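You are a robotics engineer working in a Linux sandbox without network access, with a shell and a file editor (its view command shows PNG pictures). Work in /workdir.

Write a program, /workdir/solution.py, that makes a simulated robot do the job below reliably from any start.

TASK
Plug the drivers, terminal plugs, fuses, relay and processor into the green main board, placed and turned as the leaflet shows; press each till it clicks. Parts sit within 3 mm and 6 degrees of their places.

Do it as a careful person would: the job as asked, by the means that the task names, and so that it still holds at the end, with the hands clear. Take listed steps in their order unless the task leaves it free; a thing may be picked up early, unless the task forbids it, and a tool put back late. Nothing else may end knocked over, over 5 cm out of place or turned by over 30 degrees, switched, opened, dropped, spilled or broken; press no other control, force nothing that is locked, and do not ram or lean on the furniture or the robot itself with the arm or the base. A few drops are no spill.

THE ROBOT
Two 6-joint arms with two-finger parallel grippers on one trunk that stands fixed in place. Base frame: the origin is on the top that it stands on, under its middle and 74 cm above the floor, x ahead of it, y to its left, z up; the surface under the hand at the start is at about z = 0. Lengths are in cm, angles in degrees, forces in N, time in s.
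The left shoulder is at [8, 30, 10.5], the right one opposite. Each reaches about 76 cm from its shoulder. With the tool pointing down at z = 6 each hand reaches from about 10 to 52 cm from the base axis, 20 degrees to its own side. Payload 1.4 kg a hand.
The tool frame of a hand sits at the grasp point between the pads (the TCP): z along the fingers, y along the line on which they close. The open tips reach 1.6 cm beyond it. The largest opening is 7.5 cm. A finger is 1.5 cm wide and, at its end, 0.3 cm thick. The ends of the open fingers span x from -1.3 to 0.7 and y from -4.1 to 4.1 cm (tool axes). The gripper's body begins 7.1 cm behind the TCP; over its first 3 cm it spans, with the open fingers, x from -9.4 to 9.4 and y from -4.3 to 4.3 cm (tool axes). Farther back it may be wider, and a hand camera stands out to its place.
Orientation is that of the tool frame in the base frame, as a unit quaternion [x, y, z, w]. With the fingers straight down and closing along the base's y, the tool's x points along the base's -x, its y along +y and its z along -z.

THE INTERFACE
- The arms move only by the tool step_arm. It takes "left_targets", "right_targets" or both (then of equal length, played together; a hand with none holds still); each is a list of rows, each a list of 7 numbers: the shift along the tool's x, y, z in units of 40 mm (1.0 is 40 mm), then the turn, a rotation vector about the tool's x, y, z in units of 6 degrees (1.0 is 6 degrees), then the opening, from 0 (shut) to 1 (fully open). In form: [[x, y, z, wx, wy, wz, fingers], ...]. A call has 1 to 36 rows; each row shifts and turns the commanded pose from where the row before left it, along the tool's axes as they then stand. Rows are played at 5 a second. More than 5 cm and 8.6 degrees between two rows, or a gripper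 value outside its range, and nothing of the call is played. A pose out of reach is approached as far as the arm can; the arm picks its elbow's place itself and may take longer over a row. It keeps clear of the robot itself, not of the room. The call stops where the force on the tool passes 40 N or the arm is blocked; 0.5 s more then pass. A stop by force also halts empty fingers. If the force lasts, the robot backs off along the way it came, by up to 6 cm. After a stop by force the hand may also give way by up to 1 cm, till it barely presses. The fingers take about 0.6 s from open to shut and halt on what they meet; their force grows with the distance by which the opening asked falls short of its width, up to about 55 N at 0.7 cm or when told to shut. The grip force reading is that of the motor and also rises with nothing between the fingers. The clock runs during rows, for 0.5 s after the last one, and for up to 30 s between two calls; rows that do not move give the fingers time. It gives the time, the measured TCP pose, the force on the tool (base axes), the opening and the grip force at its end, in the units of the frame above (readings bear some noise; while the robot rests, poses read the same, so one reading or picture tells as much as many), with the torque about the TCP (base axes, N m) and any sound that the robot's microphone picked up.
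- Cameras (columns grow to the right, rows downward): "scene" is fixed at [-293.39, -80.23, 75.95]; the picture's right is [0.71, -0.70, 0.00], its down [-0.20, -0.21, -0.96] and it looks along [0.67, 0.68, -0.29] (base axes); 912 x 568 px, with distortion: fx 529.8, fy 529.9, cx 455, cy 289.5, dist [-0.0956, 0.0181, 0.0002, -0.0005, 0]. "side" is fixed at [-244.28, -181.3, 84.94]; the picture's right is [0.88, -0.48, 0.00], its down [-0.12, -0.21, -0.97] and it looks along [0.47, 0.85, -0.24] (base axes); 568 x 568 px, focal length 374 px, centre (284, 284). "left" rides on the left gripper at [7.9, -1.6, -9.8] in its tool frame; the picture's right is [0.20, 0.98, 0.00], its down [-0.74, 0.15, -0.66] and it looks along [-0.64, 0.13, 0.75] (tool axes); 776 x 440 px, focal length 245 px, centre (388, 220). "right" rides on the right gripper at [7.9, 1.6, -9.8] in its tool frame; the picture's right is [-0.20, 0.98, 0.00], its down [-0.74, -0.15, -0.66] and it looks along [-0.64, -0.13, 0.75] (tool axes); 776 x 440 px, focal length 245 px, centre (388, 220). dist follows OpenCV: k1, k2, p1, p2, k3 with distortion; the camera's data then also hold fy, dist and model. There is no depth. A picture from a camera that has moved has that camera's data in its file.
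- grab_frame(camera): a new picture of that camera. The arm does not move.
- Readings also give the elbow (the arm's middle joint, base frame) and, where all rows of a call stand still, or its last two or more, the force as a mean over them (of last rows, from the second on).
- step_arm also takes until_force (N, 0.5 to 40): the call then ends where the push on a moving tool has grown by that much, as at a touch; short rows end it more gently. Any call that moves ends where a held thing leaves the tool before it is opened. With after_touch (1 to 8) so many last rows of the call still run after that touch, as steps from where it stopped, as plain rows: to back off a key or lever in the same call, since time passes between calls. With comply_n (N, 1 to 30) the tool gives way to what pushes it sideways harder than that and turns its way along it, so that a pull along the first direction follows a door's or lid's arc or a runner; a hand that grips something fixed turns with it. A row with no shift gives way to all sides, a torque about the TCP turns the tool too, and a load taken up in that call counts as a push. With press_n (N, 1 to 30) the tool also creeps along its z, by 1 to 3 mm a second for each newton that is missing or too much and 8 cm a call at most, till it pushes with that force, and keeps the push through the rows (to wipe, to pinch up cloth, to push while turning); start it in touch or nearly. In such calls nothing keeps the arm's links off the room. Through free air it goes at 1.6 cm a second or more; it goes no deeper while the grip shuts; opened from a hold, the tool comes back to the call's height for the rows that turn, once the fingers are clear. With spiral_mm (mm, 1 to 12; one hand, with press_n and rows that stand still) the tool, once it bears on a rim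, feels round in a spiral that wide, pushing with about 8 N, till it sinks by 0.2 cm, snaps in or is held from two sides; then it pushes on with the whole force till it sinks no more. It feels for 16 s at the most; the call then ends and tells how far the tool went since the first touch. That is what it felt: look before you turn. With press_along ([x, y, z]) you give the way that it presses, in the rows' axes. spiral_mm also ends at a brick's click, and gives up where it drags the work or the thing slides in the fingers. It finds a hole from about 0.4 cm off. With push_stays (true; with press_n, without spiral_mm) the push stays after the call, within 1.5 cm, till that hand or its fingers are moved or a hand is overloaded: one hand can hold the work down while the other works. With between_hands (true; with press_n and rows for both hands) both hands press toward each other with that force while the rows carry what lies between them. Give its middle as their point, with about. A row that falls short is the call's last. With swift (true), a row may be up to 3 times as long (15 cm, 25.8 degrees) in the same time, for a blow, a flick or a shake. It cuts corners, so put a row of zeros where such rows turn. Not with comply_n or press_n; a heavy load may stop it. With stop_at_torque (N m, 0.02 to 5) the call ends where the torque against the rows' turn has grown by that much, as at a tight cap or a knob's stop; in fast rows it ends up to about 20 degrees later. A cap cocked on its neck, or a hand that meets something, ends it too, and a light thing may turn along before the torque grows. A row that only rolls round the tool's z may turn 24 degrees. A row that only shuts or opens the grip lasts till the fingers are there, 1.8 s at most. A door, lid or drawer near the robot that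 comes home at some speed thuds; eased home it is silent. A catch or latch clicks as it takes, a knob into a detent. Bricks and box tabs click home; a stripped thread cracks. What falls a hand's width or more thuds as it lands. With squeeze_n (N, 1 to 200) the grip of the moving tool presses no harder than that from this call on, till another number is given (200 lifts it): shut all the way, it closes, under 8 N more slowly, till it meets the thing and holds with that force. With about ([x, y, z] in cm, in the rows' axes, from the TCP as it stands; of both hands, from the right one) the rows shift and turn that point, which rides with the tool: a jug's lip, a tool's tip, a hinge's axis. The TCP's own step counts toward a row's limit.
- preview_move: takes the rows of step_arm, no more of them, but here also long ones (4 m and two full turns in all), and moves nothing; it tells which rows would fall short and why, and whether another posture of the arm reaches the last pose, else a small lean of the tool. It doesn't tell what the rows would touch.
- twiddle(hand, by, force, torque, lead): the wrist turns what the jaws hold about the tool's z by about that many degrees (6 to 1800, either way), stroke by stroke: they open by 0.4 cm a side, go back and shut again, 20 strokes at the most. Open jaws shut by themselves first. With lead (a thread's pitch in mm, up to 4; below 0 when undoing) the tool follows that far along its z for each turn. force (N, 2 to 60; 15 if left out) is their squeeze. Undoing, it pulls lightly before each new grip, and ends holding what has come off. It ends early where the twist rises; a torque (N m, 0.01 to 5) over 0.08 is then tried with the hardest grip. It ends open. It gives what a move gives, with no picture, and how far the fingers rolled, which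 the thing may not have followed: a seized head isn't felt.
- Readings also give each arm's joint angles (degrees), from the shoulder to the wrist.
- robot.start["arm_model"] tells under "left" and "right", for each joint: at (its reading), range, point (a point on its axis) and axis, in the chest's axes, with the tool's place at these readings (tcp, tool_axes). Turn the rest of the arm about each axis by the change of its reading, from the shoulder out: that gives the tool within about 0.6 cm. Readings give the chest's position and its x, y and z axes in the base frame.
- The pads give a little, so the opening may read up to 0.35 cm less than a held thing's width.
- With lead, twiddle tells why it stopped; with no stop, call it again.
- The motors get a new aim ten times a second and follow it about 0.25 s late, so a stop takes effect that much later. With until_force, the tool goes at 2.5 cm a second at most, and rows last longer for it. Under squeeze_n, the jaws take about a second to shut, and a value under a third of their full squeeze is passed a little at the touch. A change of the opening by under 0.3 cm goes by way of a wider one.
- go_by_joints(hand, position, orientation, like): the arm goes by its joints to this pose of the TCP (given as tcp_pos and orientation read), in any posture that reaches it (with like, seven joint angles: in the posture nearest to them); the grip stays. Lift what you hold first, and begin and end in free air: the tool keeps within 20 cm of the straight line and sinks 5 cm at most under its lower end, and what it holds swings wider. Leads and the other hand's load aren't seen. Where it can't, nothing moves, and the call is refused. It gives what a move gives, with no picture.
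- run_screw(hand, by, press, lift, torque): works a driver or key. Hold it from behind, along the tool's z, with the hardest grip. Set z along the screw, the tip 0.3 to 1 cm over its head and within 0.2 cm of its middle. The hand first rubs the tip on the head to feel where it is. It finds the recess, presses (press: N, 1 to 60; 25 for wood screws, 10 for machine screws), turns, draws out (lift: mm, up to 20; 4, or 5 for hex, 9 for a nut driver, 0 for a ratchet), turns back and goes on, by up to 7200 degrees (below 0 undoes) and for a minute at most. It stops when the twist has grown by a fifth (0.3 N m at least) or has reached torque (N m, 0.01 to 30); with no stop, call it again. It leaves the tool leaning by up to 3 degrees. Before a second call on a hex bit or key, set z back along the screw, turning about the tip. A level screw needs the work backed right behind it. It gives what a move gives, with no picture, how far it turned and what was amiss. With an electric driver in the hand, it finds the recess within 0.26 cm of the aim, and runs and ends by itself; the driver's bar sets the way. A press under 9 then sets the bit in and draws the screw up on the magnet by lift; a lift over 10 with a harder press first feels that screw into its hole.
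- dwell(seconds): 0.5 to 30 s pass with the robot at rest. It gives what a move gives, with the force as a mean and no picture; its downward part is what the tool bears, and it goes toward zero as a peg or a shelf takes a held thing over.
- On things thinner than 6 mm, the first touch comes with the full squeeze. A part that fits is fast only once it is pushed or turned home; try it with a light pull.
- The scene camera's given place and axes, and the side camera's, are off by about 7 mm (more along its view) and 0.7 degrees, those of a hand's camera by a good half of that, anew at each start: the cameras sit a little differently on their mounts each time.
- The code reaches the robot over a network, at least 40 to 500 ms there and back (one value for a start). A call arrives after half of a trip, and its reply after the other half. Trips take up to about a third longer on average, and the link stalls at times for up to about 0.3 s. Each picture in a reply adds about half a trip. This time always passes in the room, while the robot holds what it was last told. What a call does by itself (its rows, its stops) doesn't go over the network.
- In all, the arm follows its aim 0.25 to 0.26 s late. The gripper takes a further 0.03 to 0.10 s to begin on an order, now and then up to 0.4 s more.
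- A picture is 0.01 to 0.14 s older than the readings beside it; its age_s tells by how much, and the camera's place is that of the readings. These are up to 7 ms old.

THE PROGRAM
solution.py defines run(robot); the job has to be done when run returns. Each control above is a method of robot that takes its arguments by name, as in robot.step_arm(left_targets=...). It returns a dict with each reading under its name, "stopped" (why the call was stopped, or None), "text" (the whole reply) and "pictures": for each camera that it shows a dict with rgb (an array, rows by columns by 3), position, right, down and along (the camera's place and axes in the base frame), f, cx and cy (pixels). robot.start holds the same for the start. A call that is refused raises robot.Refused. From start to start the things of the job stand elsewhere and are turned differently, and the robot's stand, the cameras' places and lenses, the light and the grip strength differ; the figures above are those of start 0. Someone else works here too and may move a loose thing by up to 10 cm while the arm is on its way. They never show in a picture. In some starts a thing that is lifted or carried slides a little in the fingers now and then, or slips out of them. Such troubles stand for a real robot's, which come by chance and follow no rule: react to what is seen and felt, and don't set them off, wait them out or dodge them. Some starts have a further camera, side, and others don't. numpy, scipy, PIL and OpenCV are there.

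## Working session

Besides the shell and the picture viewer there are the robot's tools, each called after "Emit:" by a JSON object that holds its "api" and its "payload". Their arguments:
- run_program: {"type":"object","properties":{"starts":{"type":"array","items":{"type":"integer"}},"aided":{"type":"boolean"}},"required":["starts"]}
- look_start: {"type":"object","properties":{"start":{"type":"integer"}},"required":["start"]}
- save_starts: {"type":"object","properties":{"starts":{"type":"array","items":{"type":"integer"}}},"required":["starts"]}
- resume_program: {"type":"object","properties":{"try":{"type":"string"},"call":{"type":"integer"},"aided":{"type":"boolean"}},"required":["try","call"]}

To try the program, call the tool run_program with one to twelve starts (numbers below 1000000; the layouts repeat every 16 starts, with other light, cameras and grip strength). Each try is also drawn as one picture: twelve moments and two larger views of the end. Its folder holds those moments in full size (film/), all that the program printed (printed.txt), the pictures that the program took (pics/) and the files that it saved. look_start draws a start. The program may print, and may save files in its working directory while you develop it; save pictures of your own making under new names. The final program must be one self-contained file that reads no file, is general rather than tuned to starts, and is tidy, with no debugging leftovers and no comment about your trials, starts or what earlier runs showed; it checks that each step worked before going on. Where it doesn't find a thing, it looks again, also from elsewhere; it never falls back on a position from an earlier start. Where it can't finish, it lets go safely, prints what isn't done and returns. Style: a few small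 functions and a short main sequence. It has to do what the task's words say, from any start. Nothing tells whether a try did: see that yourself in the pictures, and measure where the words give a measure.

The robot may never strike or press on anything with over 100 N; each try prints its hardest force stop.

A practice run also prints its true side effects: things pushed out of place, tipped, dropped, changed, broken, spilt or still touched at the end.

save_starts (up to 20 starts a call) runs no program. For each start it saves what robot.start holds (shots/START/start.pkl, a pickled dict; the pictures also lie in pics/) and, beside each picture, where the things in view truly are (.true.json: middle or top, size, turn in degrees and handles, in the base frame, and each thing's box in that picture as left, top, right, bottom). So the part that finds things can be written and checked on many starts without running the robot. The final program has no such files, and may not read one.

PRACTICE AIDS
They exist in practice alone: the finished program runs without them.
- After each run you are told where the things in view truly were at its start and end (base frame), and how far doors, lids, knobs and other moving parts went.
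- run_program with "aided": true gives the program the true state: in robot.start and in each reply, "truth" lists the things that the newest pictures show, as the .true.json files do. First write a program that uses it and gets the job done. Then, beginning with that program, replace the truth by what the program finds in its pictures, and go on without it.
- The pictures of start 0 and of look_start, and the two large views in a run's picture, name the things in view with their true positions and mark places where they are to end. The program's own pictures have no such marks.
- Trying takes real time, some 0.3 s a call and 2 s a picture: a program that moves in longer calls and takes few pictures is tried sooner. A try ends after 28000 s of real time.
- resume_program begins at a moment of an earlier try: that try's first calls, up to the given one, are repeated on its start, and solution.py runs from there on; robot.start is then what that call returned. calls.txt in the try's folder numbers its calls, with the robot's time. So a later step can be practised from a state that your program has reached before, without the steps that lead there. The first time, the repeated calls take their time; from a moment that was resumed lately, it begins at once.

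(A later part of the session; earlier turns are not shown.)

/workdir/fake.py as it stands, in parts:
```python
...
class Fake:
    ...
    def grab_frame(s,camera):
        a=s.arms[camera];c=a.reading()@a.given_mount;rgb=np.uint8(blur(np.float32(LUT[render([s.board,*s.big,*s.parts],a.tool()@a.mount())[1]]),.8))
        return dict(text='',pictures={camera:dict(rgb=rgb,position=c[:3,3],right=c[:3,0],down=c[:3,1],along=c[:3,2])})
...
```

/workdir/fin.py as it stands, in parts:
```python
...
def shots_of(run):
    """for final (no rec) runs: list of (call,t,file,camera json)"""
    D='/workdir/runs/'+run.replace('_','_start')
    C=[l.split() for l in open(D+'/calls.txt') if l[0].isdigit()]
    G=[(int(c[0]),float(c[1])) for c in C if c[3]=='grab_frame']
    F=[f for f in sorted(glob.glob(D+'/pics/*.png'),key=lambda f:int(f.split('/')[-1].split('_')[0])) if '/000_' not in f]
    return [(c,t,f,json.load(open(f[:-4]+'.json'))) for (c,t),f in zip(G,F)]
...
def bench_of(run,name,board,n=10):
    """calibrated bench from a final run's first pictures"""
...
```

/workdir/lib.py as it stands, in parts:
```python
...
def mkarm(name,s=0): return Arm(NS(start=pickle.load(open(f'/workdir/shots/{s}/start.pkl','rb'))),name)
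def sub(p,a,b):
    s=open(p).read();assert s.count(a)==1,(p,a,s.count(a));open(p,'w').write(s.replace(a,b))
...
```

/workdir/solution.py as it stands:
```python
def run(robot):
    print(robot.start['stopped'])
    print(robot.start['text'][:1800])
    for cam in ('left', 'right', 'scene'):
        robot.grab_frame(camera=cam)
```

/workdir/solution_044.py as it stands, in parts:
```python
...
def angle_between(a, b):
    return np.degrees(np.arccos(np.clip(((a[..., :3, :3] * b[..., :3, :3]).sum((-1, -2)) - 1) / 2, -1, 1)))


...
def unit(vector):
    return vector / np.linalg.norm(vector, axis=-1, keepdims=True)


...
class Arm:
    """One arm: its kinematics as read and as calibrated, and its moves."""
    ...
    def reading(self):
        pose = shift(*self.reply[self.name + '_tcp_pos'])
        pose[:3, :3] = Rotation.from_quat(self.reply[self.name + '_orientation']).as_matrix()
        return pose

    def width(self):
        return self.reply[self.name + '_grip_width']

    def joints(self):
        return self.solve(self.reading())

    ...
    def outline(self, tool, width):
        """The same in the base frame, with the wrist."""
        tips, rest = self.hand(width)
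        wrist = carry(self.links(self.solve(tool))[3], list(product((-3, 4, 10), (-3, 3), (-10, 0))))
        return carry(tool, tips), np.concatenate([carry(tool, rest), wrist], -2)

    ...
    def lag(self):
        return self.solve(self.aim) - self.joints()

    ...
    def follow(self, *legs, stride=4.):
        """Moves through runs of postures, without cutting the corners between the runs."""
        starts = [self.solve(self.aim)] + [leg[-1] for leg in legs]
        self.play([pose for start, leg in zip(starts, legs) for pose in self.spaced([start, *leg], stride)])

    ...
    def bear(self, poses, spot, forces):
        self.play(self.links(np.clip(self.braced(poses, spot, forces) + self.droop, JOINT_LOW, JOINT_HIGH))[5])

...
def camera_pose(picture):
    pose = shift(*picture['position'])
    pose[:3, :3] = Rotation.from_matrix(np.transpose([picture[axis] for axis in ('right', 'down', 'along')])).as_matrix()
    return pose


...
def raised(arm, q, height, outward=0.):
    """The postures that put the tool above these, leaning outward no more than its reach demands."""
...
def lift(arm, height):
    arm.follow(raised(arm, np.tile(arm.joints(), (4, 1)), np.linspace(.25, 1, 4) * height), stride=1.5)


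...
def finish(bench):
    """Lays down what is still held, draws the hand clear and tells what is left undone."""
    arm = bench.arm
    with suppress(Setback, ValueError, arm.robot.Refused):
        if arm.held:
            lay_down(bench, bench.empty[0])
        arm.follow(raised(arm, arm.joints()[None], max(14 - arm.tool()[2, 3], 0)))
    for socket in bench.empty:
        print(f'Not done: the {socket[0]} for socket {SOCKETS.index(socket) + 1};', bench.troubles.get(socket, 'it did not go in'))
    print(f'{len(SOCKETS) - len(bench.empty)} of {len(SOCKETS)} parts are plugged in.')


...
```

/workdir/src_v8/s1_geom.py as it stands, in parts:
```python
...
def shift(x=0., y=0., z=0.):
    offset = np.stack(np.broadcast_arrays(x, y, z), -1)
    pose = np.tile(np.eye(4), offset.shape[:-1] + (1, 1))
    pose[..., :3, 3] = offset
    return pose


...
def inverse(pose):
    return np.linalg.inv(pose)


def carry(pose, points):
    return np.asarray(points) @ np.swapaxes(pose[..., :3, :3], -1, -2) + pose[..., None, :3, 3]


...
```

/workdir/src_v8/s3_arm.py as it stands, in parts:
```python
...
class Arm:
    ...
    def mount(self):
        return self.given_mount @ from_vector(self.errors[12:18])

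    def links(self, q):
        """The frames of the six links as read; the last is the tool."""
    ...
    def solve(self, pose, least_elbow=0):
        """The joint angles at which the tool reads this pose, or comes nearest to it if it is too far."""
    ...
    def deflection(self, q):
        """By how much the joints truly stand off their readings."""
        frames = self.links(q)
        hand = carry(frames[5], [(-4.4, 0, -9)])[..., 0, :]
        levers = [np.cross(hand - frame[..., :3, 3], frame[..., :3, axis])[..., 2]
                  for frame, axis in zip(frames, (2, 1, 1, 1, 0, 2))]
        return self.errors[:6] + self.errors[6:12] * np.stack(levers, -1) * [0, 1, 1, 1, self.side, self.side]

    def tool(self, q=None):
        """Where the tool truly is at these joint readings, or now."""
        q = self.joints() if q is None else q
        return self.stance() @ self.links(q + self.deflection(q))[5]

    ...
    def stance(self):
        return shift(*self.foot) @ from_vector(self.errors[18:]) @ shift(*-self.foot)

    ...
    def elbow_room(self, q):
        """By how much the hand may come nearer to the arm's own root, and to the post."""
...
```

Emit:
{"api": "resume_program", "payload": {"try": "044_start76", "call": 396}}

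```text
start 76: the program ran to its end; ended at 1208 s after 3 calls; force stops 1, the hardest at 40 N; side effects: none; picture: runs/046_start76/film.png
truly, at the start (base frame, cm): green main board middle [32.1, -36.4, 1.4], turned 52.0 degrees; terminal plug middle [59.5, -27.3, 1.3], turned -32.0 degrees; terminal plug middle [39.9, -58.0, 1.3], turned -32.0 degrees; terminal plug middle [53.2, -22.5, 1.3], turned 134.0 degrees; terminal plug middle [50.1, -19.0, 1.3], turned -5.0 degrees; terminal plug middle [69.8, -50.3, 1.3], turned -134.0 degrees; power relay middle [64.2, -53.9, 1.6], turned -93.0 degrees; processor module middle [43.8, -62.7, 1.0], turned 47.0 degrees; drive unit parts board middle [53.5, -44.5, 1.0], turned -43.0 degrees; drive unit parts board middle [17.5, -11.5, 1.0], turned -45.0 degrees
truly, at the end (base frame, cm): green main board middle [32.1, -36.4, 1.4], turned 52.0 degrees; motor driver middle [25.1, -44.8, 3.2], turned -127.0 degrees; motor driver middle [14.1, -36.5, 1.2], turned 102.0 degrees; motor driver middle [45.3, -14.8, 1.2], turned 123.0 degrees; terminal plug middle [20.8, -41.6, 3.2], turned 53.0 degrees; plug-in fuse middle [22.6, 0.4, 1.4], turned 145.0 degrees; power relay middle [64.2, -53.9, 1.6], turned -93.0 degrees; processor module middle [43.8, -62.7, 1.0], turned 47.0 degrees; drive unit parts board middle [17.5, -11.5, 1.0], turned -45.0 degrees; brown mailer left inner wall middle [30.8, -37.8, -33.8], turned to 0.0 degrees (shut 90.0, open 0.0); drive unit parts board middle [53.5, -44.5, 1.0], turned -43.0 degrees; brown mailer lid middle [32.1, -12.1, -33.8], turned to -0.0 degrees (shut 90.0, open 0.0)
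truly, parts that move: brown mailer left inner wall turns from 90 (shut) to 0 (open) degrees: 0 at the start, 0 to 0 on the way, 0 at the end; brown mailer lid turns from 90 (shut) to 0 (open) degrees: -0 at the start, -0 to -0 on the way, -0 at the end
stopped in row 15 (right hand): the force on the tool passed its limit at 40 N (the readings are from after the stop); the commanded pose is now the measured one
t: 1205.6
left_tcp_pos: [26.28, 24.93, 12.54]
left_orientation: [0.0, 1.0, 0.0, -0.01]
left_ft_force: [0.1, -0.8, 0.0]
left_ft_torque: [-0.03, 0.0, 0.01]
left_grip_width: 7.49
left_finger_force: 0.1
left_joint angles: [11.5, -3.4, 0.0, 108.0, 76.5, 89.8, 11.4]
left_elbow: [6.27, 29.61, 36.62]
right_tcp_pos: [14.39, -30.61, 1.72]
right_orientation: [0.114, 0.931, -0.323, -0.128]
right_ft_force: [0.2, 0.2, 0.5]
right_ft_torque: [-0.12, 0.07, 0.05]
right_grip_width: 0.0
right_finger_force: 0.1
right_joint angles: [23.3, 6.2, 0.0, 140.0, 67.9, 113.8, 44.6]
right_elbow: [10.54, -28.19, 36.74]
right joints allow a turn about the tool's z of: [70.0, -20.0]
chest position: [0.0, 0.0, 10.5]
chest axes: [[1.0, 0.0, 0.0], [0.0, 1.0, 0.0], [0.0, 0.0, 1.0]]
stops so far: 1, the hardest at 40 N
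stopped in row 15 (right hand): the force on the tool passed its limit at 40 N (the readings are from after the stop); the commanded pose is now the measured one
```

```bash
cd /workdir && cp solution_044.py solution.py; ls runs/046_start76 runs/046_start76/pics runs/046_start76/film
```

```text
runs/046_start76:
calls.txt
film
film.png
pics
printed.txt
solution.py

runs/046_start76/film:
00_1122s.png
01_1122s.png
02_1183s.png
03_1183s.png
04_1183s.png
05_1183s.png
06_1208s.png
07_1208s.png
08_1208s.png
09_1208s.png
10_1208s.png
11_1208s.png

runs/046_start76/pics:
452_left.json
452_left.png
453_right.json
453_right.png
454_scene.json
454_scene.png
```

View /workdir/runs/046_start76/film.png

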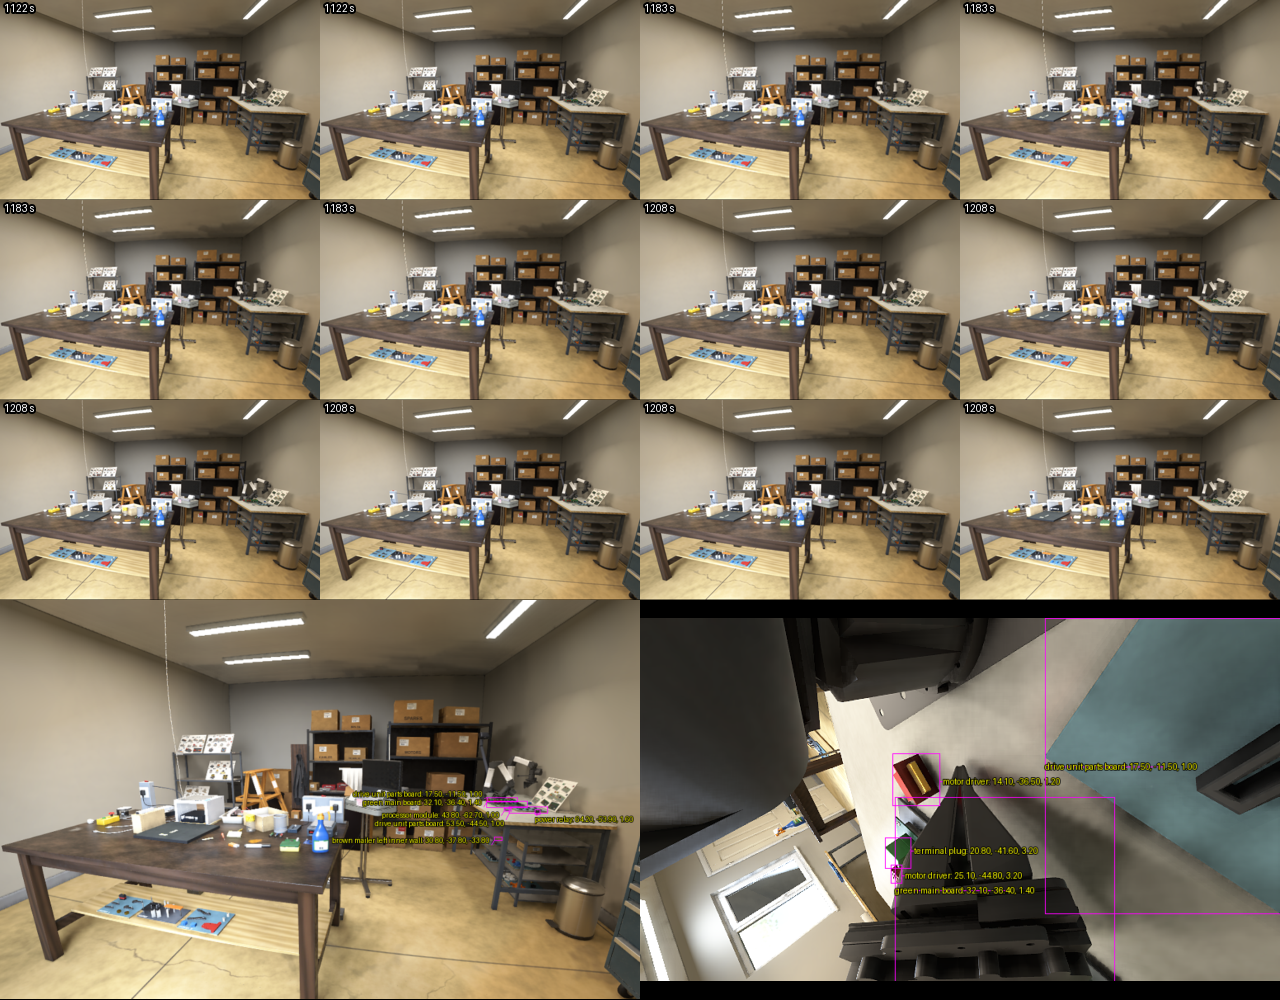

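```bash
cd /workdir && export OMP_NUM_THREADS=1; cat lib.py | head -60; cat runs/046_start76/pics/453_right.json; python3 - <<'E'
from fin import *
np.set_printoptions(precision=2,suppress=True,linewidth=160)
b=bench_of('044_76','right',(32.1,-36.4,52));arm=b.arm
P=shift(14.39,-30.61,1.72);P[:3,:3]=Rotation.from_quat([0.114,0.931,-0.323,-0.128]).as_matrix()
for dx in (0,1,2):
  for dy in np.arange(0,7,1.):
    q=arm.solve(shift(dx*dy/5,-dy,0)@P);T=arm.tool(q);cam=(T@arm.mount())[:3,3]
    true=arm.links(q+arm.deflection(q))
    print(dx,dy,q,'tcp',T[:3,3],'cam',cam,'cam in upper arm',carry(inverse(arm.stance()@true[1]),[cam])[0],arm.elbow_room(q[None]).ravel())
E
```

```text
import glob,pickle,time,sys,json,re,os
exec(compile(''.join(open(f).read() for f in sorted(glob.glob('/workdir/src/s[0-9]_*.py'))),'/workdir/solution.py','exec'))
_d=open('/workdir/src/dev.py').read();TRUTH={};exec(_d[_d.index('NAMES='):_d.index('class Recorder')])
np.set_printoptions(precision=2,suppress=True,linewidth=200)
from types import SimpleNamespace as NS
def log(*a): print(*[np.round(x,2) if isinstance(x,(float,np.floating)) else x for x in a])
def mkarm(name,s=0): return Arm(NS(start=pickle.load(open(f'/workdir/shots/{s}/start.pkl','rb'))),name)
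def sub(p,a,b):
    s=open(p).read();assert s.count(a)==1,(p,a,s.count(a));open(p,'w').write(s.replace(a,b))
def load(run):
    """arm, shots (with .truth, .call, .tag)"""
    d=glob.glob(f'/workdir/runs/{run}')[0];st,R=pickle.load(open(d+'/rec.pkl','rb'))
    G=[(i+1,r) for i,(n,k,r) in enumerate(R) if n=='grab_frame'];h=list(G[-1][1]['pictures'])[0]
    arm=Arm(NS(start=st),h);F=[f for f in sorted(glob.glob(d+'/pics/*.png'),key=lambda f:int(f.split('/')[-1].split('_')[0])) if '/000_' not in f];S=[]
    tags=dict(pickle.load(open(d+'/tags.pkl','rb'))[1]) if os.path.exists(d+'/tags.pkl') else {}
    if os.path.exists(d+'/errors.npy'): arm.errors=np.load(d+'/errors.npy')
    for (i,r),f in zip(G,F):
        arm.reply=next((c for n,k,c in R[i-1::-1] if h+'_grip_width' in c),st)
        s=Shot(arm,dict(r['pictures'][h],rgb=cv2.imread(f)[...,::-1].copy()),(150,150,150));s.truth=r.get('truth');s.call=i;s.tag=tags.get(i);s.file=f;S.append(s)
    w=table_grey(S[:5])
    for s in S: s.white=w
    return arm,S
RUNS=['008_start1']+[f'010_start{s}' for s in(0,4,6,7,12,13)]
def wire(shot,things,col=(255,255,0),k=1,im=None):
    im=cv2.resize(shot.rgb,None,fx=k,fy=k,interpolation=cv2.INTER_CUBIC) if im is None else im
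    f=render(things,shot.camera,FRAME,k)[1];e=(f!=np.roll(f,1,0))|(f!=np.roll(f,1,1));im[e]=col;return im
def montage(ims,cols,name='a',size=None):
    if size: ims=[cv2.resize(i,size,interpolation=cv2.INTER_AREA) for i in ims]
    ims=list(ims)+[ims[0]*0]*(-len(ims)%cols)
    cv2.imwrite(f'/workdir/pics/{name}.png',np.vstack([np.hstack(ims[i:i+cols]) for i in range(0,len(ims),cols)])[...,::-1])
def state(run,call):
    d=pickle.loads(pickle.load(open(f'/workdir/runs/{run}/states.pkl','rb'))[call]);return d
def load2(run,calls):
    """bench at the last checkpoint before the calls, and those shots"""
    run=run.replace('_','_start');D=f'/workdir/runs/{run}';st,R=pickle.load(open(D+'/rec.pkl','rb'));S=pickle.load(open(D+'/states.pkl','rb'))
    src=open(D+'/solution.py').read();base=int(src.split('\nBASE=')[1].split()[0]) if src.count('\nBASE=')>1 else 0
    exec(_d[_d.index('def restore'):_d.index("BASE=globals")].replace('lookouts(a);',''),globals())
    b,_=restore(NS(start=st),S[max([k for k in S if k<=max(calls)] or [min(S)])]);arm=b.arm;h=arm.name;reply=arm.reply
    G=[i+1 for i,(n,k,r) in enumerate(R) if n=='grab_frame'];F=[f for f in sorted(glob.glob(D+'/pics/*.png'),key=lambda f:int(f.split('/')[-1].split('_')[0])) if '/000_' not in f][-len(G):];out=[]
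    for c in calls:
        j=np.abs(np.array(G)+base-c).argmin();i=G[j];arm.reply=next((c for n,k,c in R[i-1::-1] if h+'_grip_width' in c),st)
        s=Shot(arm,dict(R[i-1][2]['pictures'][h],rgb=cv2.imread(F[j])[...,::-1].copy()),b.white);s.truth=R[i-1][2].get('truth');s.call=i+base;out.append(s)
    arm.reply=reply;return b,out
def zoom(shot,thing,k=4,size=70):
    s=shot.facing(thing.middle);w=np.s_[(220-size//2)*k:(220+size//2)*k,(388-size//2)*k:(388+size//2)*k]
    return [cv2.resize(s.rgb,None,fx=k,fy=k,interpolation=cv2.INTER_CUBIC)[w],wire(s,[thing],k=k)[w]]
def between(p,a,b,new):
    s=open(p).read();i=s.index(a);j=s.index(b,i) if b else len(s);open(p,'w').write(s[:i]+new+s[j:])
def commanded(run,call):
    """arm, the poses that this call commanded (assuming aim=reading after cut calls), and the reply"""
    run=run.replace('_','_start');st,R=pickle.load(open(f'/workdir/runs/{run}/rec.pkl','rb'));h=[k for n,k,r in R if n=='grab_frame'][0]['camera'];arm=Arm(NS(start=st),h);aim=arm.aim
    for i,(n,k,r) in enumerate(R[:call]):
        if 'refused' in r or n in('grab_frame','preview_move'): continue
        P=[aim];arm.reply=r
        if n=='go_by_joints' and k['hand']==h: aim=shift(*k['position']);aim[:3,:3]=Rotation.from_quat(k['orientation']).as_matrix()
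        for row in k.get(h+'_targets',[]): aim=aim@from_vector(np.array(row[:6])*[4,4,4,6,6,6]);P.append(aim)
        if r['stopped'] or 'out of reach' in r['text']: aim=arm.reading()
    return arm,np.array(P),r
def bench_at(run,filled):
    S=pickle.load(open(f'/workdir/runs/{run.replace("_","_start")}/states.pkl','rb'));b,_=load2(run,[max(S)]);b.loose=[];b.empty=list(SOCKETS);b.arm.mishaps=[];b.arm.held=None
{"position": [10.35, -21.36, 9.25], "right": [0.3213, 0.6917, -0.6469], "down": [0.8769, 0.0406, 0.479], "along": [0.3576, -0.7211, -0.5934], "f": 244.6, "cx": 388.0, "cy": 220.0, "age_s": 0.038}[1.44 1.83 0.99 1.1  2.04 1.89 1.6  1.34 1.65 1.06] [ 31.12 -35.84   0.     0.     0.    53.23] [ 0.    0.16  0.7   2.06 -1.84  1.62  0.    0.03 -0.01  0.04  0.05  0.01 -0.12  0.33  0.42 -0.27 -0.2  -0.1   0.    0.   -0.17 -0.03 -1.33  0.  ]
0 0.0 [ 23.22   6.07 140.1   67.84 113.75  44.54] tcp [ 13.39 -30.42   1.96] cam [ 10.15 -21.48   9.67] cam in upper arm [ 5.21  6.2  -0.14] [ 1.33 16.77]
0 1.0 [ 20.43   4.96 141.13  66.86 115.29  41.99] tcp [ 13.39 -31.37   1.94] cam [ 10.14 -22.46   9.67] cam in upper arm [ 4.55  5.63 -0.31] [ 1.46 17.63]
0 2.0 [ 17.54   3.88 142.08  65.8  116.83  39.27] tcp [ 13.38 -32.32   1.91] cam [ 10.13 -23.43   9.68] cam in upper arm [ 3.95  5.03 -0.44] [ 0.92 18.5 ]
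0 3.0 [ 14.55   2.84 142.93  64.65 118.38  36.38] tcp [ 13.38 -33.26   1.88] cam [ 10.12 -24.4    9.67] cam in upper arm [ 3.42  4.39 -0.55] [ 0.05 19.38]
0 4.0 [ 11.48   1.84 143.7   63.4  119.9   33.33] tcp [ 13.39 -34.21   1.84] cam [ 10.11 -25.38   9.66] cam in upper arm [ 2.96  3.71 -0.63] [-0.81 20.27]
0 5.0 [  8.35   0.89 144.38  62.03 121.38  30.11] tcp [ 13.39 -35.15   1.8 ] cam [ 10.11 -26.35   9.65] cam in upper arm [ 2.59  3.02 -0.7 ] [-1.65 21.16]
0 6.0 [  5.16  -0.01 144.98  60.54 122.79  26.74] tcp [ 13.41 -36.09   1.75] cam [ 10.1  -27.32   9.64] cam in upper arm [ 2.32  2.3  -0.76] [-2.46 22.06]
1 0.0 [ 23.22   6.07 140.1   67.84 113.75  44.54] tcp [ 13.39 -30.42   1.96] cam [ 10.15 -21.48   9.67] cam in upper arm [ 5.21  6.2  -0.14] [ 1.33 16.77]
1 1.0 [ 20.22   5.31 140.72  66.84 115.4   41.79] tcp [ 13.58 -31.37   1.94] cam [ 10.34 -22.45   9.68] cam in upper arm [ 4.71  5.59 -0.26] [ 1.65 17.71]
1 2.0 [ 17.18   4.6  141.25  65.75 117.02  38.92] tcp [ 13.78 -32.31   1.91] cam [ 10.53 -23.43   9.68] cam in upper arm [ 4.3   4.95 -0.36] [ 1.05 18.66]
1 3.0 [ 14.1    3.96 141.67  64.58 118.61  35.93] tcp [ 13.98 -33.26   1.88] cam [ 10.72 -24.4    9.68] cam in upper arm [ 3.97  4.29 -0.44] [ 0.26 19.62]
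1 4.0 [ 11.     3.39 142.    63.3  120.13  32.84] tcp [ 14.18 -34.2    1.84] cam [ 10.91 -25.37   9.67] cam in upper arm [ 3.73  3.61 -0.51] [-0.48 20.58]
1 5.0 [  7.91   2.89 142.24  61.93 121.58  29.65] tcp [ 14.39 -35.14   1.8 ] cam [ 11.11 -26.35   9.66] cam in upper arm [ 3.58  2.92 -0.56] [-1.16 21.54]
1 6.0 [  4.83   2.47 142.39  60.46 122.93  26.39] tcp [ 14.6  -36.08   1.76] cam [ 11.3  -27.32   9.65] cam in upper arm [ 3.53  2.22 -0.61] [-1.74 22.51]
2 0.0 [ 23.22   6.07 140.1   67.84 113.75  44.54] tcp [ 13.39 -30.42   1.96] cam [ 10.15 -21.48   9.67] cam in upper arm [ 5.21  6.2  -0.14] [ 1.33 16.77]
2 1.0 [ 20.02   5.66 140.31  66.82 115.51  41.6 ] tcp [ 13.78 -31.36   1.94] cam [ 10.54 -22.45   9.68] cam in upper arm [ 4.88  5.55 -0.22] [ 1.84 17.8 ]
2 2.0 [ 16.83   5.32 140.41  65.72 117.21  38.58] tcp [ 14.18 -32.31   1.91] cam [ 10.93 -23.42   9.68] cam in upper arm [ 4.66  4.87 -0.28] [ 1.19 18.83]
2 3.0 [ 13.67   5.08 140.39  64.54 118.82  35.51] tcp [ 14.58 -33.25   1.88] cam [ 11.32 -24.4    9.68] cam in upper arm [ 4.53  4.19 -0.32] [ 0.52 19.87]
2 4.0 [ 10.56   4.92 140.28  63.27 120.34  32.39] tcp [ 14.98 -34.19   1.84] cam [ 11.71 -25.37   9.68] cam in upper arm [ 4.5   3.51 -0.35] [-0.06 20.91]
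2 5.0 [  7.51   4.85 140.06  61.93 121.76  29.24] tcp [ 15.39 -35.13   1.81] cam [ 12.11 -26.34   9.67] cam in upper arm [ 4.57  2.83 -0.36] [-0.52 21.95]
2 6.0 [  4.55   4.88 139.74  60.53 123.06  26.08] tcp [ 15.8  -36.08   1.77] cam [ 12.5  -27.32   9.66] cam in upper arm [ 4.73  2.16 -0.37] [-0.83 22.99]
```

```bash
cd /workdir
cat build.py; ls exp; cat > exp/rk76.py <<'E'
def run(robot):
    np.set_printoptions(precision=2,suppress=True,linewidth=200)
    arm=Arm(robot,'right');arm.opening=0
    arm.errors=np.array([0.,0.16,0.7,2.06,-1.84,1.62,0.,0.03,-0.01,0.04,0.05,0.01,-0.12,0.33,0.42,-0.27,-0.2,-0.1,0.,0.,-0.17,-0.03,-1.33,0.])
    print(robot.start['right_tcp_pos'],robot.start['right_orientation'],arm.joints(),arm.tool())
    robot.grab_frame(camera='right')
    start=shift(z=-.3)@arm.tool()
    way=unit(np.array([14.39,-30.61,0])-arm.reading()[:3,3]*[1,1,0]);print('way',way)
    for s in np.arange(0,6,.5):
        try: arm.bear((shift(*way*s)@start)[None],start[:3,3],[1.5])
        except Setback as e: print('setback',e);break
        r=arm.reply
        print(s,r['right_tcp_pos'],'F',r['right_ft_force'],'T',r['right_ft_torque'],'lag',arm.lag(),'room',arm.elbow_room(arm.joints()[None]).ravel(),arm.elbow_room(arm.solve(arm.aim)[None]).ravel(),'tipz',arm.outline(arm.tool(),0)[0][:,2].min())
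    robot.grab_frame(camera='right')
E
python3 - <<'E'
s=open('/workdir/solution_044.py').read()
open('/workdir/solution.py','w').write(s+'\n\n'+open('/workdir/exp/rk76.py').read())
E
```

```text
#!/usr/bin/env python3
"""build.py [final | exp/file.py ... | RUN:CALL]: dev builds append the recording harness; RUN:CALL embeds a checkpoint as STATE"""
import sys,glob,pickle
a=sys.argv[1:]
s=''.join(open(f).read() for f in sorted(glob.glob('/workdir/src/s[0-9]_*.py')))
def piece(f):
    if ':' not in f: return open(f).read()
    run,call=f.split(':');return f"\nBASE={call}\nSTATE={pickle.load(open(f'/workdir/runs/{run}/states.pkl','rb'))[int(call)]!r}\n"
if a==['final']: s=''.join(l for l in s.splitlines(True) if not l.lstrip().startswith('log('))
else: s+='\n'+''.join(map(piece,a))+open('/workdir/src/dev.py').read()
open('/workdir/solution.py','w').write(s);compile(s,'solution.py','exec');print(len(s.splitlines()),'lines')
base.py
cap.py
collect.py
dyn.py
far2.py
far3.py
ins1.py
lim.py
limit.py
order.py
p1.py
p2.py
p3.py
p4.py
p5.py
quick.py
self.py
self2.py
survey.py
swivel.py
wedge.py
```

Emit:
{"api": "resume_program", "payload": {"try": "044_start76", "call": 395, "aided": true}}

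```text
start 76: the program crashed; ended at 1202 s after 0 calls; force stops 0; side effects: none; picture: runs/047_start76/film.png
truly, at the start (base frame, cm): green main board middle [32.1, -36.4, 1.4], turned 52.0 degrees; terminal plug middle [59.5, -27.3, 1.3], turned -32.0 degrees; terminal plug middle [39.9, -58.0, 1.3], turned -32.0 degrees; terminal plug middle [53.2, -22.5, 1.3], turned 134.0 degrees; terminal plug middle [50.1, -19.0, 1.3], turned -5.0 degrees; terminal plug middle [69.8, -50.3, 1.3], turned -134.0 degrees; power relay middle [64.2, -53.9, 1.6], turned -93.0 degrees; processor module middle [43.8, -62.7, 1.0], turned 47.0 degrees; drive unit parts board middle [53.5, -44.5, 1.0], turned -43.0 degrees; drive unit parts board middle [17.5, -11.5, 1.0], turned -45.0 degrees
truly, at the end (base frame, cm): green main board middle [32.1, -36.4, 1.4], turned 52.0 degrees; motor driver middle [25.1, -44.8, 3.2], turned -127.0 degrees; motor driver middle [13.8, -32.5, 1.2], turned -63.0 degrees; motor driver middle [45.3, -14.8, 1.2], turned 123.0 degrees; terminal plug middle [20.8, -41.6, 3.2], turned 53.0 degrees; plug-in fuse middle [22.6, 0.4, 1.4], turned 145.0 degrees; power relay middle [64.2, -53.9, 1.6], turned -93.0 degrees; processor module middle [43.8, -62.7, 1.0], turned 47.0 degrees; drive unit parts board middle [17.5, -11.5, 1.0], turned -45.0 degrees; brown mailer left inner wall middle [30.8, -37.8, -33.8], turned to 0.0 degrees (shut 90.0, open 0.0); drive unit parts board middle [53.5, -44.5, 1.0], turned -43.0 degrees; brown mailer lid middle [32.1, -12.1, -33.8], turned to -0.0 degrees (shut 90.0, open 0.0)
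truly, parts that move: brown mailer left inner wall turns from 90 (shut) to 0 (open) degrees: 0 at the start, 0 to 0 on the way, 0 at the end; brown mailer lid turns from 90 (shut) to 0 (open) degrees: -0 at the start, -0 to -0 on the way, -0 at the end
Traceback (most recent call last):
  File "solution.py", line 1767, in run
    arm=Arm(robot,'right');arm.opening=0
  File "solution.py", line 293, in __init__
    self.given_mount = inverse(self.aim) @ camera_pose(robot.start['pictures'][name])
                                                       ~~~~~~~~~~~~~~~~~~~~~~~^^^^^^
KeyError: 'right'
```

```bash
cd /workdir && python3 - <<'E'
p='/workdir/exp/rk76.py';s=open(p).read()
s=s.replace("    arm=Arm(robot,'right')","    robot.start['pictures']=robot.grab_frame(camera='right')['pictures']\n    arm=Arm(robot,'right')");open(p,'w').write(s)
s=open('/workdir/solution_044.py').read()
open('/workdir/solution.py','w').write(s+'\n\n'+open(p).read())
E
```

```text
(no output)
```

Emit:
{"api": "resume_program", "payload": {"try": "044_start76", "call": 395, "aided": true}}

```text
start 76: the program ran to its end; ended at 1219 s after 15 calls; force stops 0; side effects: controller driver1 is still touched; picture: runs/048_start76/film.png
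truly, at the start (base frame, cm): green main board middle [32.1, -36.4, 1.4], turned 52.0 degrees; terminal plug middle [59.5, -27.3, 1.3], turned -32.0 degrees; terminal plug middle [39.9, -58.0, 1.3], turned -32.0 degrees; terminal plug middle [53.2, -22.5, 1.3], turned 134.0 degrees; terminal plug middle [50.1, -19.0, 1.3], turned -5.0 degrees; terminal plug middle [69.8, -50.3, 1.3], turned -134.0 degrees; power relay middle [64.2, -53.9, 1.6], turned -93.0 degrees; processor module middle [43.8, -62.7, 1.0], turned 47.0 degrees; drive unit parts board middle [53.5, -44.5, 1.0], turned -43.0 degrees; drive unit parts board middle [17.5, -11.5, 1.0], turned -45.0 degrees
truly, at the end (base frame, cm): green main board middle [32.1, -36.4, 1.4], turned 52.0 degrees; motor driver middle [25.1, -44.8, 3.2], turned -127.0 degrees; motor driver middle [13.2, -35.0, 1.1], turned -82.0 degrees; motor driver middle [45.3, -14.8, 1.2], turned 123.0 degrees; terminal plug middle [20.8, -41.6, 3.2], turned 53.0 degrees; plug-in fuse middle [22.6, 0.4, 1.4], turned 145.0 degrees; power relay middle [64.2, -53.9, 1.6], turned -93.0 degrees; processor module middle [43.8, -62.7, 1.0], turned 47.0 degrees; drive unit parts board middle [17.5, -11.5, 1.0], turned -45.0 degrees; brown mailer left inner wall middle [30.8, -37.8, -33.8], turned to 0.0 degrees (shut 90.0, open 0.0); drive unit parts board middle [53.5, -44.5, 1.0], turned -43.0 degrees; brown mailer lid middle [32.1, -12.1, -33.8], turned to -0.0 degrees (shut 90.0, open 0.0)
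truly, parts that move: brown mailer left inner wall turns from 90 (shut) to 0 (open) degrees: 0 at the start, 0 to 0 on the way, 0 at the end; brown mailer lid turns from 90 (shut) to 0 (open) degrees: -0 at the start, -0 to -0 on the way, -0 at the end; brown mailer left front ear turns from 90 (shut) to 0 (open) degrees: -0 at the start, -0 to -0 on the way, -0 at the end
[14.59, -28.29, 1.45] [0.106, 0.928, -0.332, -0.131] [ 29.71  10.76 136.8   69.56 110.84  49.81] [[ -0.93   0.13  -0.35  13.63]
 [  0.33   0.74  -0.58 -28.21]
 [  0.19  -0.66  -0.73   1.75]
 [  0.     0.     0.     1.  ]]
way [-0.09 -1.    0.  ]
0.0 [14.78, -28.18, 1.15] F [-0.2, -1.4, 3.2] T [0.05, -0.09, -0.06] lag [-0.16  0.54  0.12 -1.27 -0.26  0.25] room [ 2.05 14.62] [ 2.25 14.47] tipz 0.004715621689125538
0.5 [14.77, -28.32, 1.22] F [-1.4, 2.1, 4.4] T [-0.02, -0.09, 0.09] lag [-0.53  0.56  0.62 -1.61  0.59 -0.25] room [ 1.97 14.83] [ 2.09 14.87] tipz 0.06319038797303467
1.0 [14.82, -28.59, 1.21] F [1.7, 4.7, 4.9] T [-0.04, 0.02, 0.0] lag [-0.58  0.66  0.91 -1.56  1.22 -0.31] room [ 1.92 15.16] [ 1.96 15.28] tipz 0.03635124800392364
1.5 [14.79, -29.06, 1.22] F [3.6, 5.5, 4.9] T [-0.04, 0.07, -0.04] lag [-0.57  1.07  0.81 -1.46  1.42 -0.36] room [ 1.77 15.55] [ 1.87 15.69] tipz 0.030420299491173974
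2.0 [14.83, -29.38, 1.24] F [2.8, 3.0, 6.6] T [0.07, 0.04, -0.04] lag [-0.74  1.1   1.1  -1.53  1.91 -0.38] room [ 1.76 15.9 ] [ 1.81 16.11] tipz 0.03586139254097098
2.5 [14.86, -29.83, 1.27] F [3.8, 6.9, 6.0] T [0.07, 0.07, -0.06] lag [-0.79  1.19  1.25 -1.58  2.1  -0.41] room [ 1.74 16.3 ] [ 1.59 16.53] tipz 0.05261618239571719
3.0 [14.92, -30.31, 1.27] F [3.2, 7.2, 6.4] T [0.11, 0.05, -0.08] lag [-0.68  1.22  1.41 -1.54  2.24 -0.42] room [ 1.77 16.73] [ 1.38 16.96] tipz 0.038305376120958856
3.5 [14.52, -31.38, 1.26] F [2.2, 2.8, 9.1] T [0.01, 0.06, -0.06] lag [-0.27  1.06  0.52 -1.45  1.23 -0.32] room [ 1.57 17.29] [ 1.22 17.39] tipz 0.033479978153291956
4.0 [14.63, -31.72, 1.31] F [1.6, 4.7, 4.0] T [0.06, 0.05, -0.05] lag [-0.63  0.86  0.98 -1.64  1.56 -0.27] room [ 1.73 17.67] [ 1.1  17.82] tipz 0.06881257778493599
4.5 [14.67, -32.09, 1.31] F [3.6, 4.9, 5.4] T [0.06, 0.05, -0.1] lag [-0.98  0.71  1.22 -1.73  1.83 -0.63] room [ 1.47 18.  ] [ 0.95 18.26] tipz 0.0565243699290765
5.0 [14.69, -32.65, 1.32] F [4.3, 7.2, 5.2] T [0.0, -0.05, -0.03] lag [-0.8   0.89  1.21 -1.6   1.88 -0.32] room [ 0.96 18.5 ] [ 0.49 18.7 ] tipz 0.04448961273122065
5.5 [14.71, -33.13, 1.34] F [3.3, 6.8, 6.5] T [0.05, 0.05, -0.05] lag [-0.84  1.04  1.28 -1.58  2.08 -0.18] room [ 0.52 18.95] [ 0.03 19.15] tipz 0.04291563442953761
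```

```bash
cd /workdir && export OMP_NUM_THREADS=1
python3 - <<'E'
from fin import *
sub(glob.glob('/workdir/src/s7_*.py')[0],"        arm.follow(raised(arm, arm.joints()[None], max(14 - arm.tool()[2, 3], 0)))\n",
"        lowest = np.vstack(arm.outline(arm.tool(), arm.width()))[:, 2].min()\n        lift(arm, max(15 - lowest, 0))\n")
# what the new retreat would do from the last pose of each try of run 044
for s in (64,65,66,67,69,71,74,76,77,102):
    c,t,f,j=shots_of(f'044_{s}')[-1];name=f.split('_')[-1][:-4];arm=mkarm(name,s%16)
    q=arm.solve(camera_pose(j)@inverse(arm.given_mount))
    pts=lambda q: np.vstack(arm.outline(arm.tool(q),7.5))
    low=pts(q)[:,2].min();Q=raised(arm,np.tile(q,(4,1)),np.linspace(.25,1,4)*max(15-low,0))
    ext=lambda q: np.linalg.norm(pts(q)[:,:2]-arm.foot[:2],axis=1).max()
    print(s,name,'low',round(low,1),'->',round(pts(Q[-1])[:,2].min(),1),'top',round(pts(q)[:,2].max(),1),'->',round(pts(Q[-1])[:,2].max(),1),'extent',round(ext(q),1),'->',round(ext(Q[-1]),1),'turn',round(angle_between(arm.tool(q),arm.tool(Q[-1]))),'room',arm.elbow_room(Q).min().round(1))
E
./build.py final; python3 unused.py; diff solution.py solution_044.py
```

```text
64 left low 5.7 -> 15.0 top 35.8 -> 45.2 extent 42.5 -> 42.5 turn 0 room 21.1
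65 left low 7.7 -> 15.0 top 34.3 -> 41.6 extent 29.8 -> 29.8 turn 0 room 9.1
66 left low 7.0 -> 15.0 top 36.4 -> 44.4 extent 38.2 -> 38.2 turn 0 room 15.9
67 left low 5.1 -> 15.0 top 34.7 -> 44.6 extent 30.0 -> 30.0 turn 0 room 10.5
69 left low 7.0 -> 15.0 top 34.2 -> 42.2 extent 26.5 -> 26.5 turn 0 room 6.7
71 left low 7.4 -> 15.0 top 37.3 -> 44.9 extent 29.4 -> 29.4 turn 0 room 10.4
74 left low 5.3 -> 15.0 top 35.3 -> 45.0 extent 41.3 -> 41.3 turn 0 room 19.9
76 right low 8.2 -> 15.0 top 33.8 -> 40.6 extent 41.8 -> 41.8 turn 0 room 16.3
77 right low 7.4 -> 15.0 top 34.9 -> 42.5 extent 33.1 -> 33.1 turn 0 room 13.1
102 right low 7.1 -> 15.0 top 37.1 -> 45.1 extent 30.9 -> 30.9 turn 0 room 9.6
1763 lines
unused def run
undefined {'setback'}
1745,1746c1745
<         lowest = np.vstack(arm.outline(arm.tool(), arm.width()))[:, 2].min()
<         lift(arm, max(15 - lowest, 0))
---
>         arm.follow(raised(arm, arm.joints()[None], max(14 - arm.tool()[2, 3], 0)))
```

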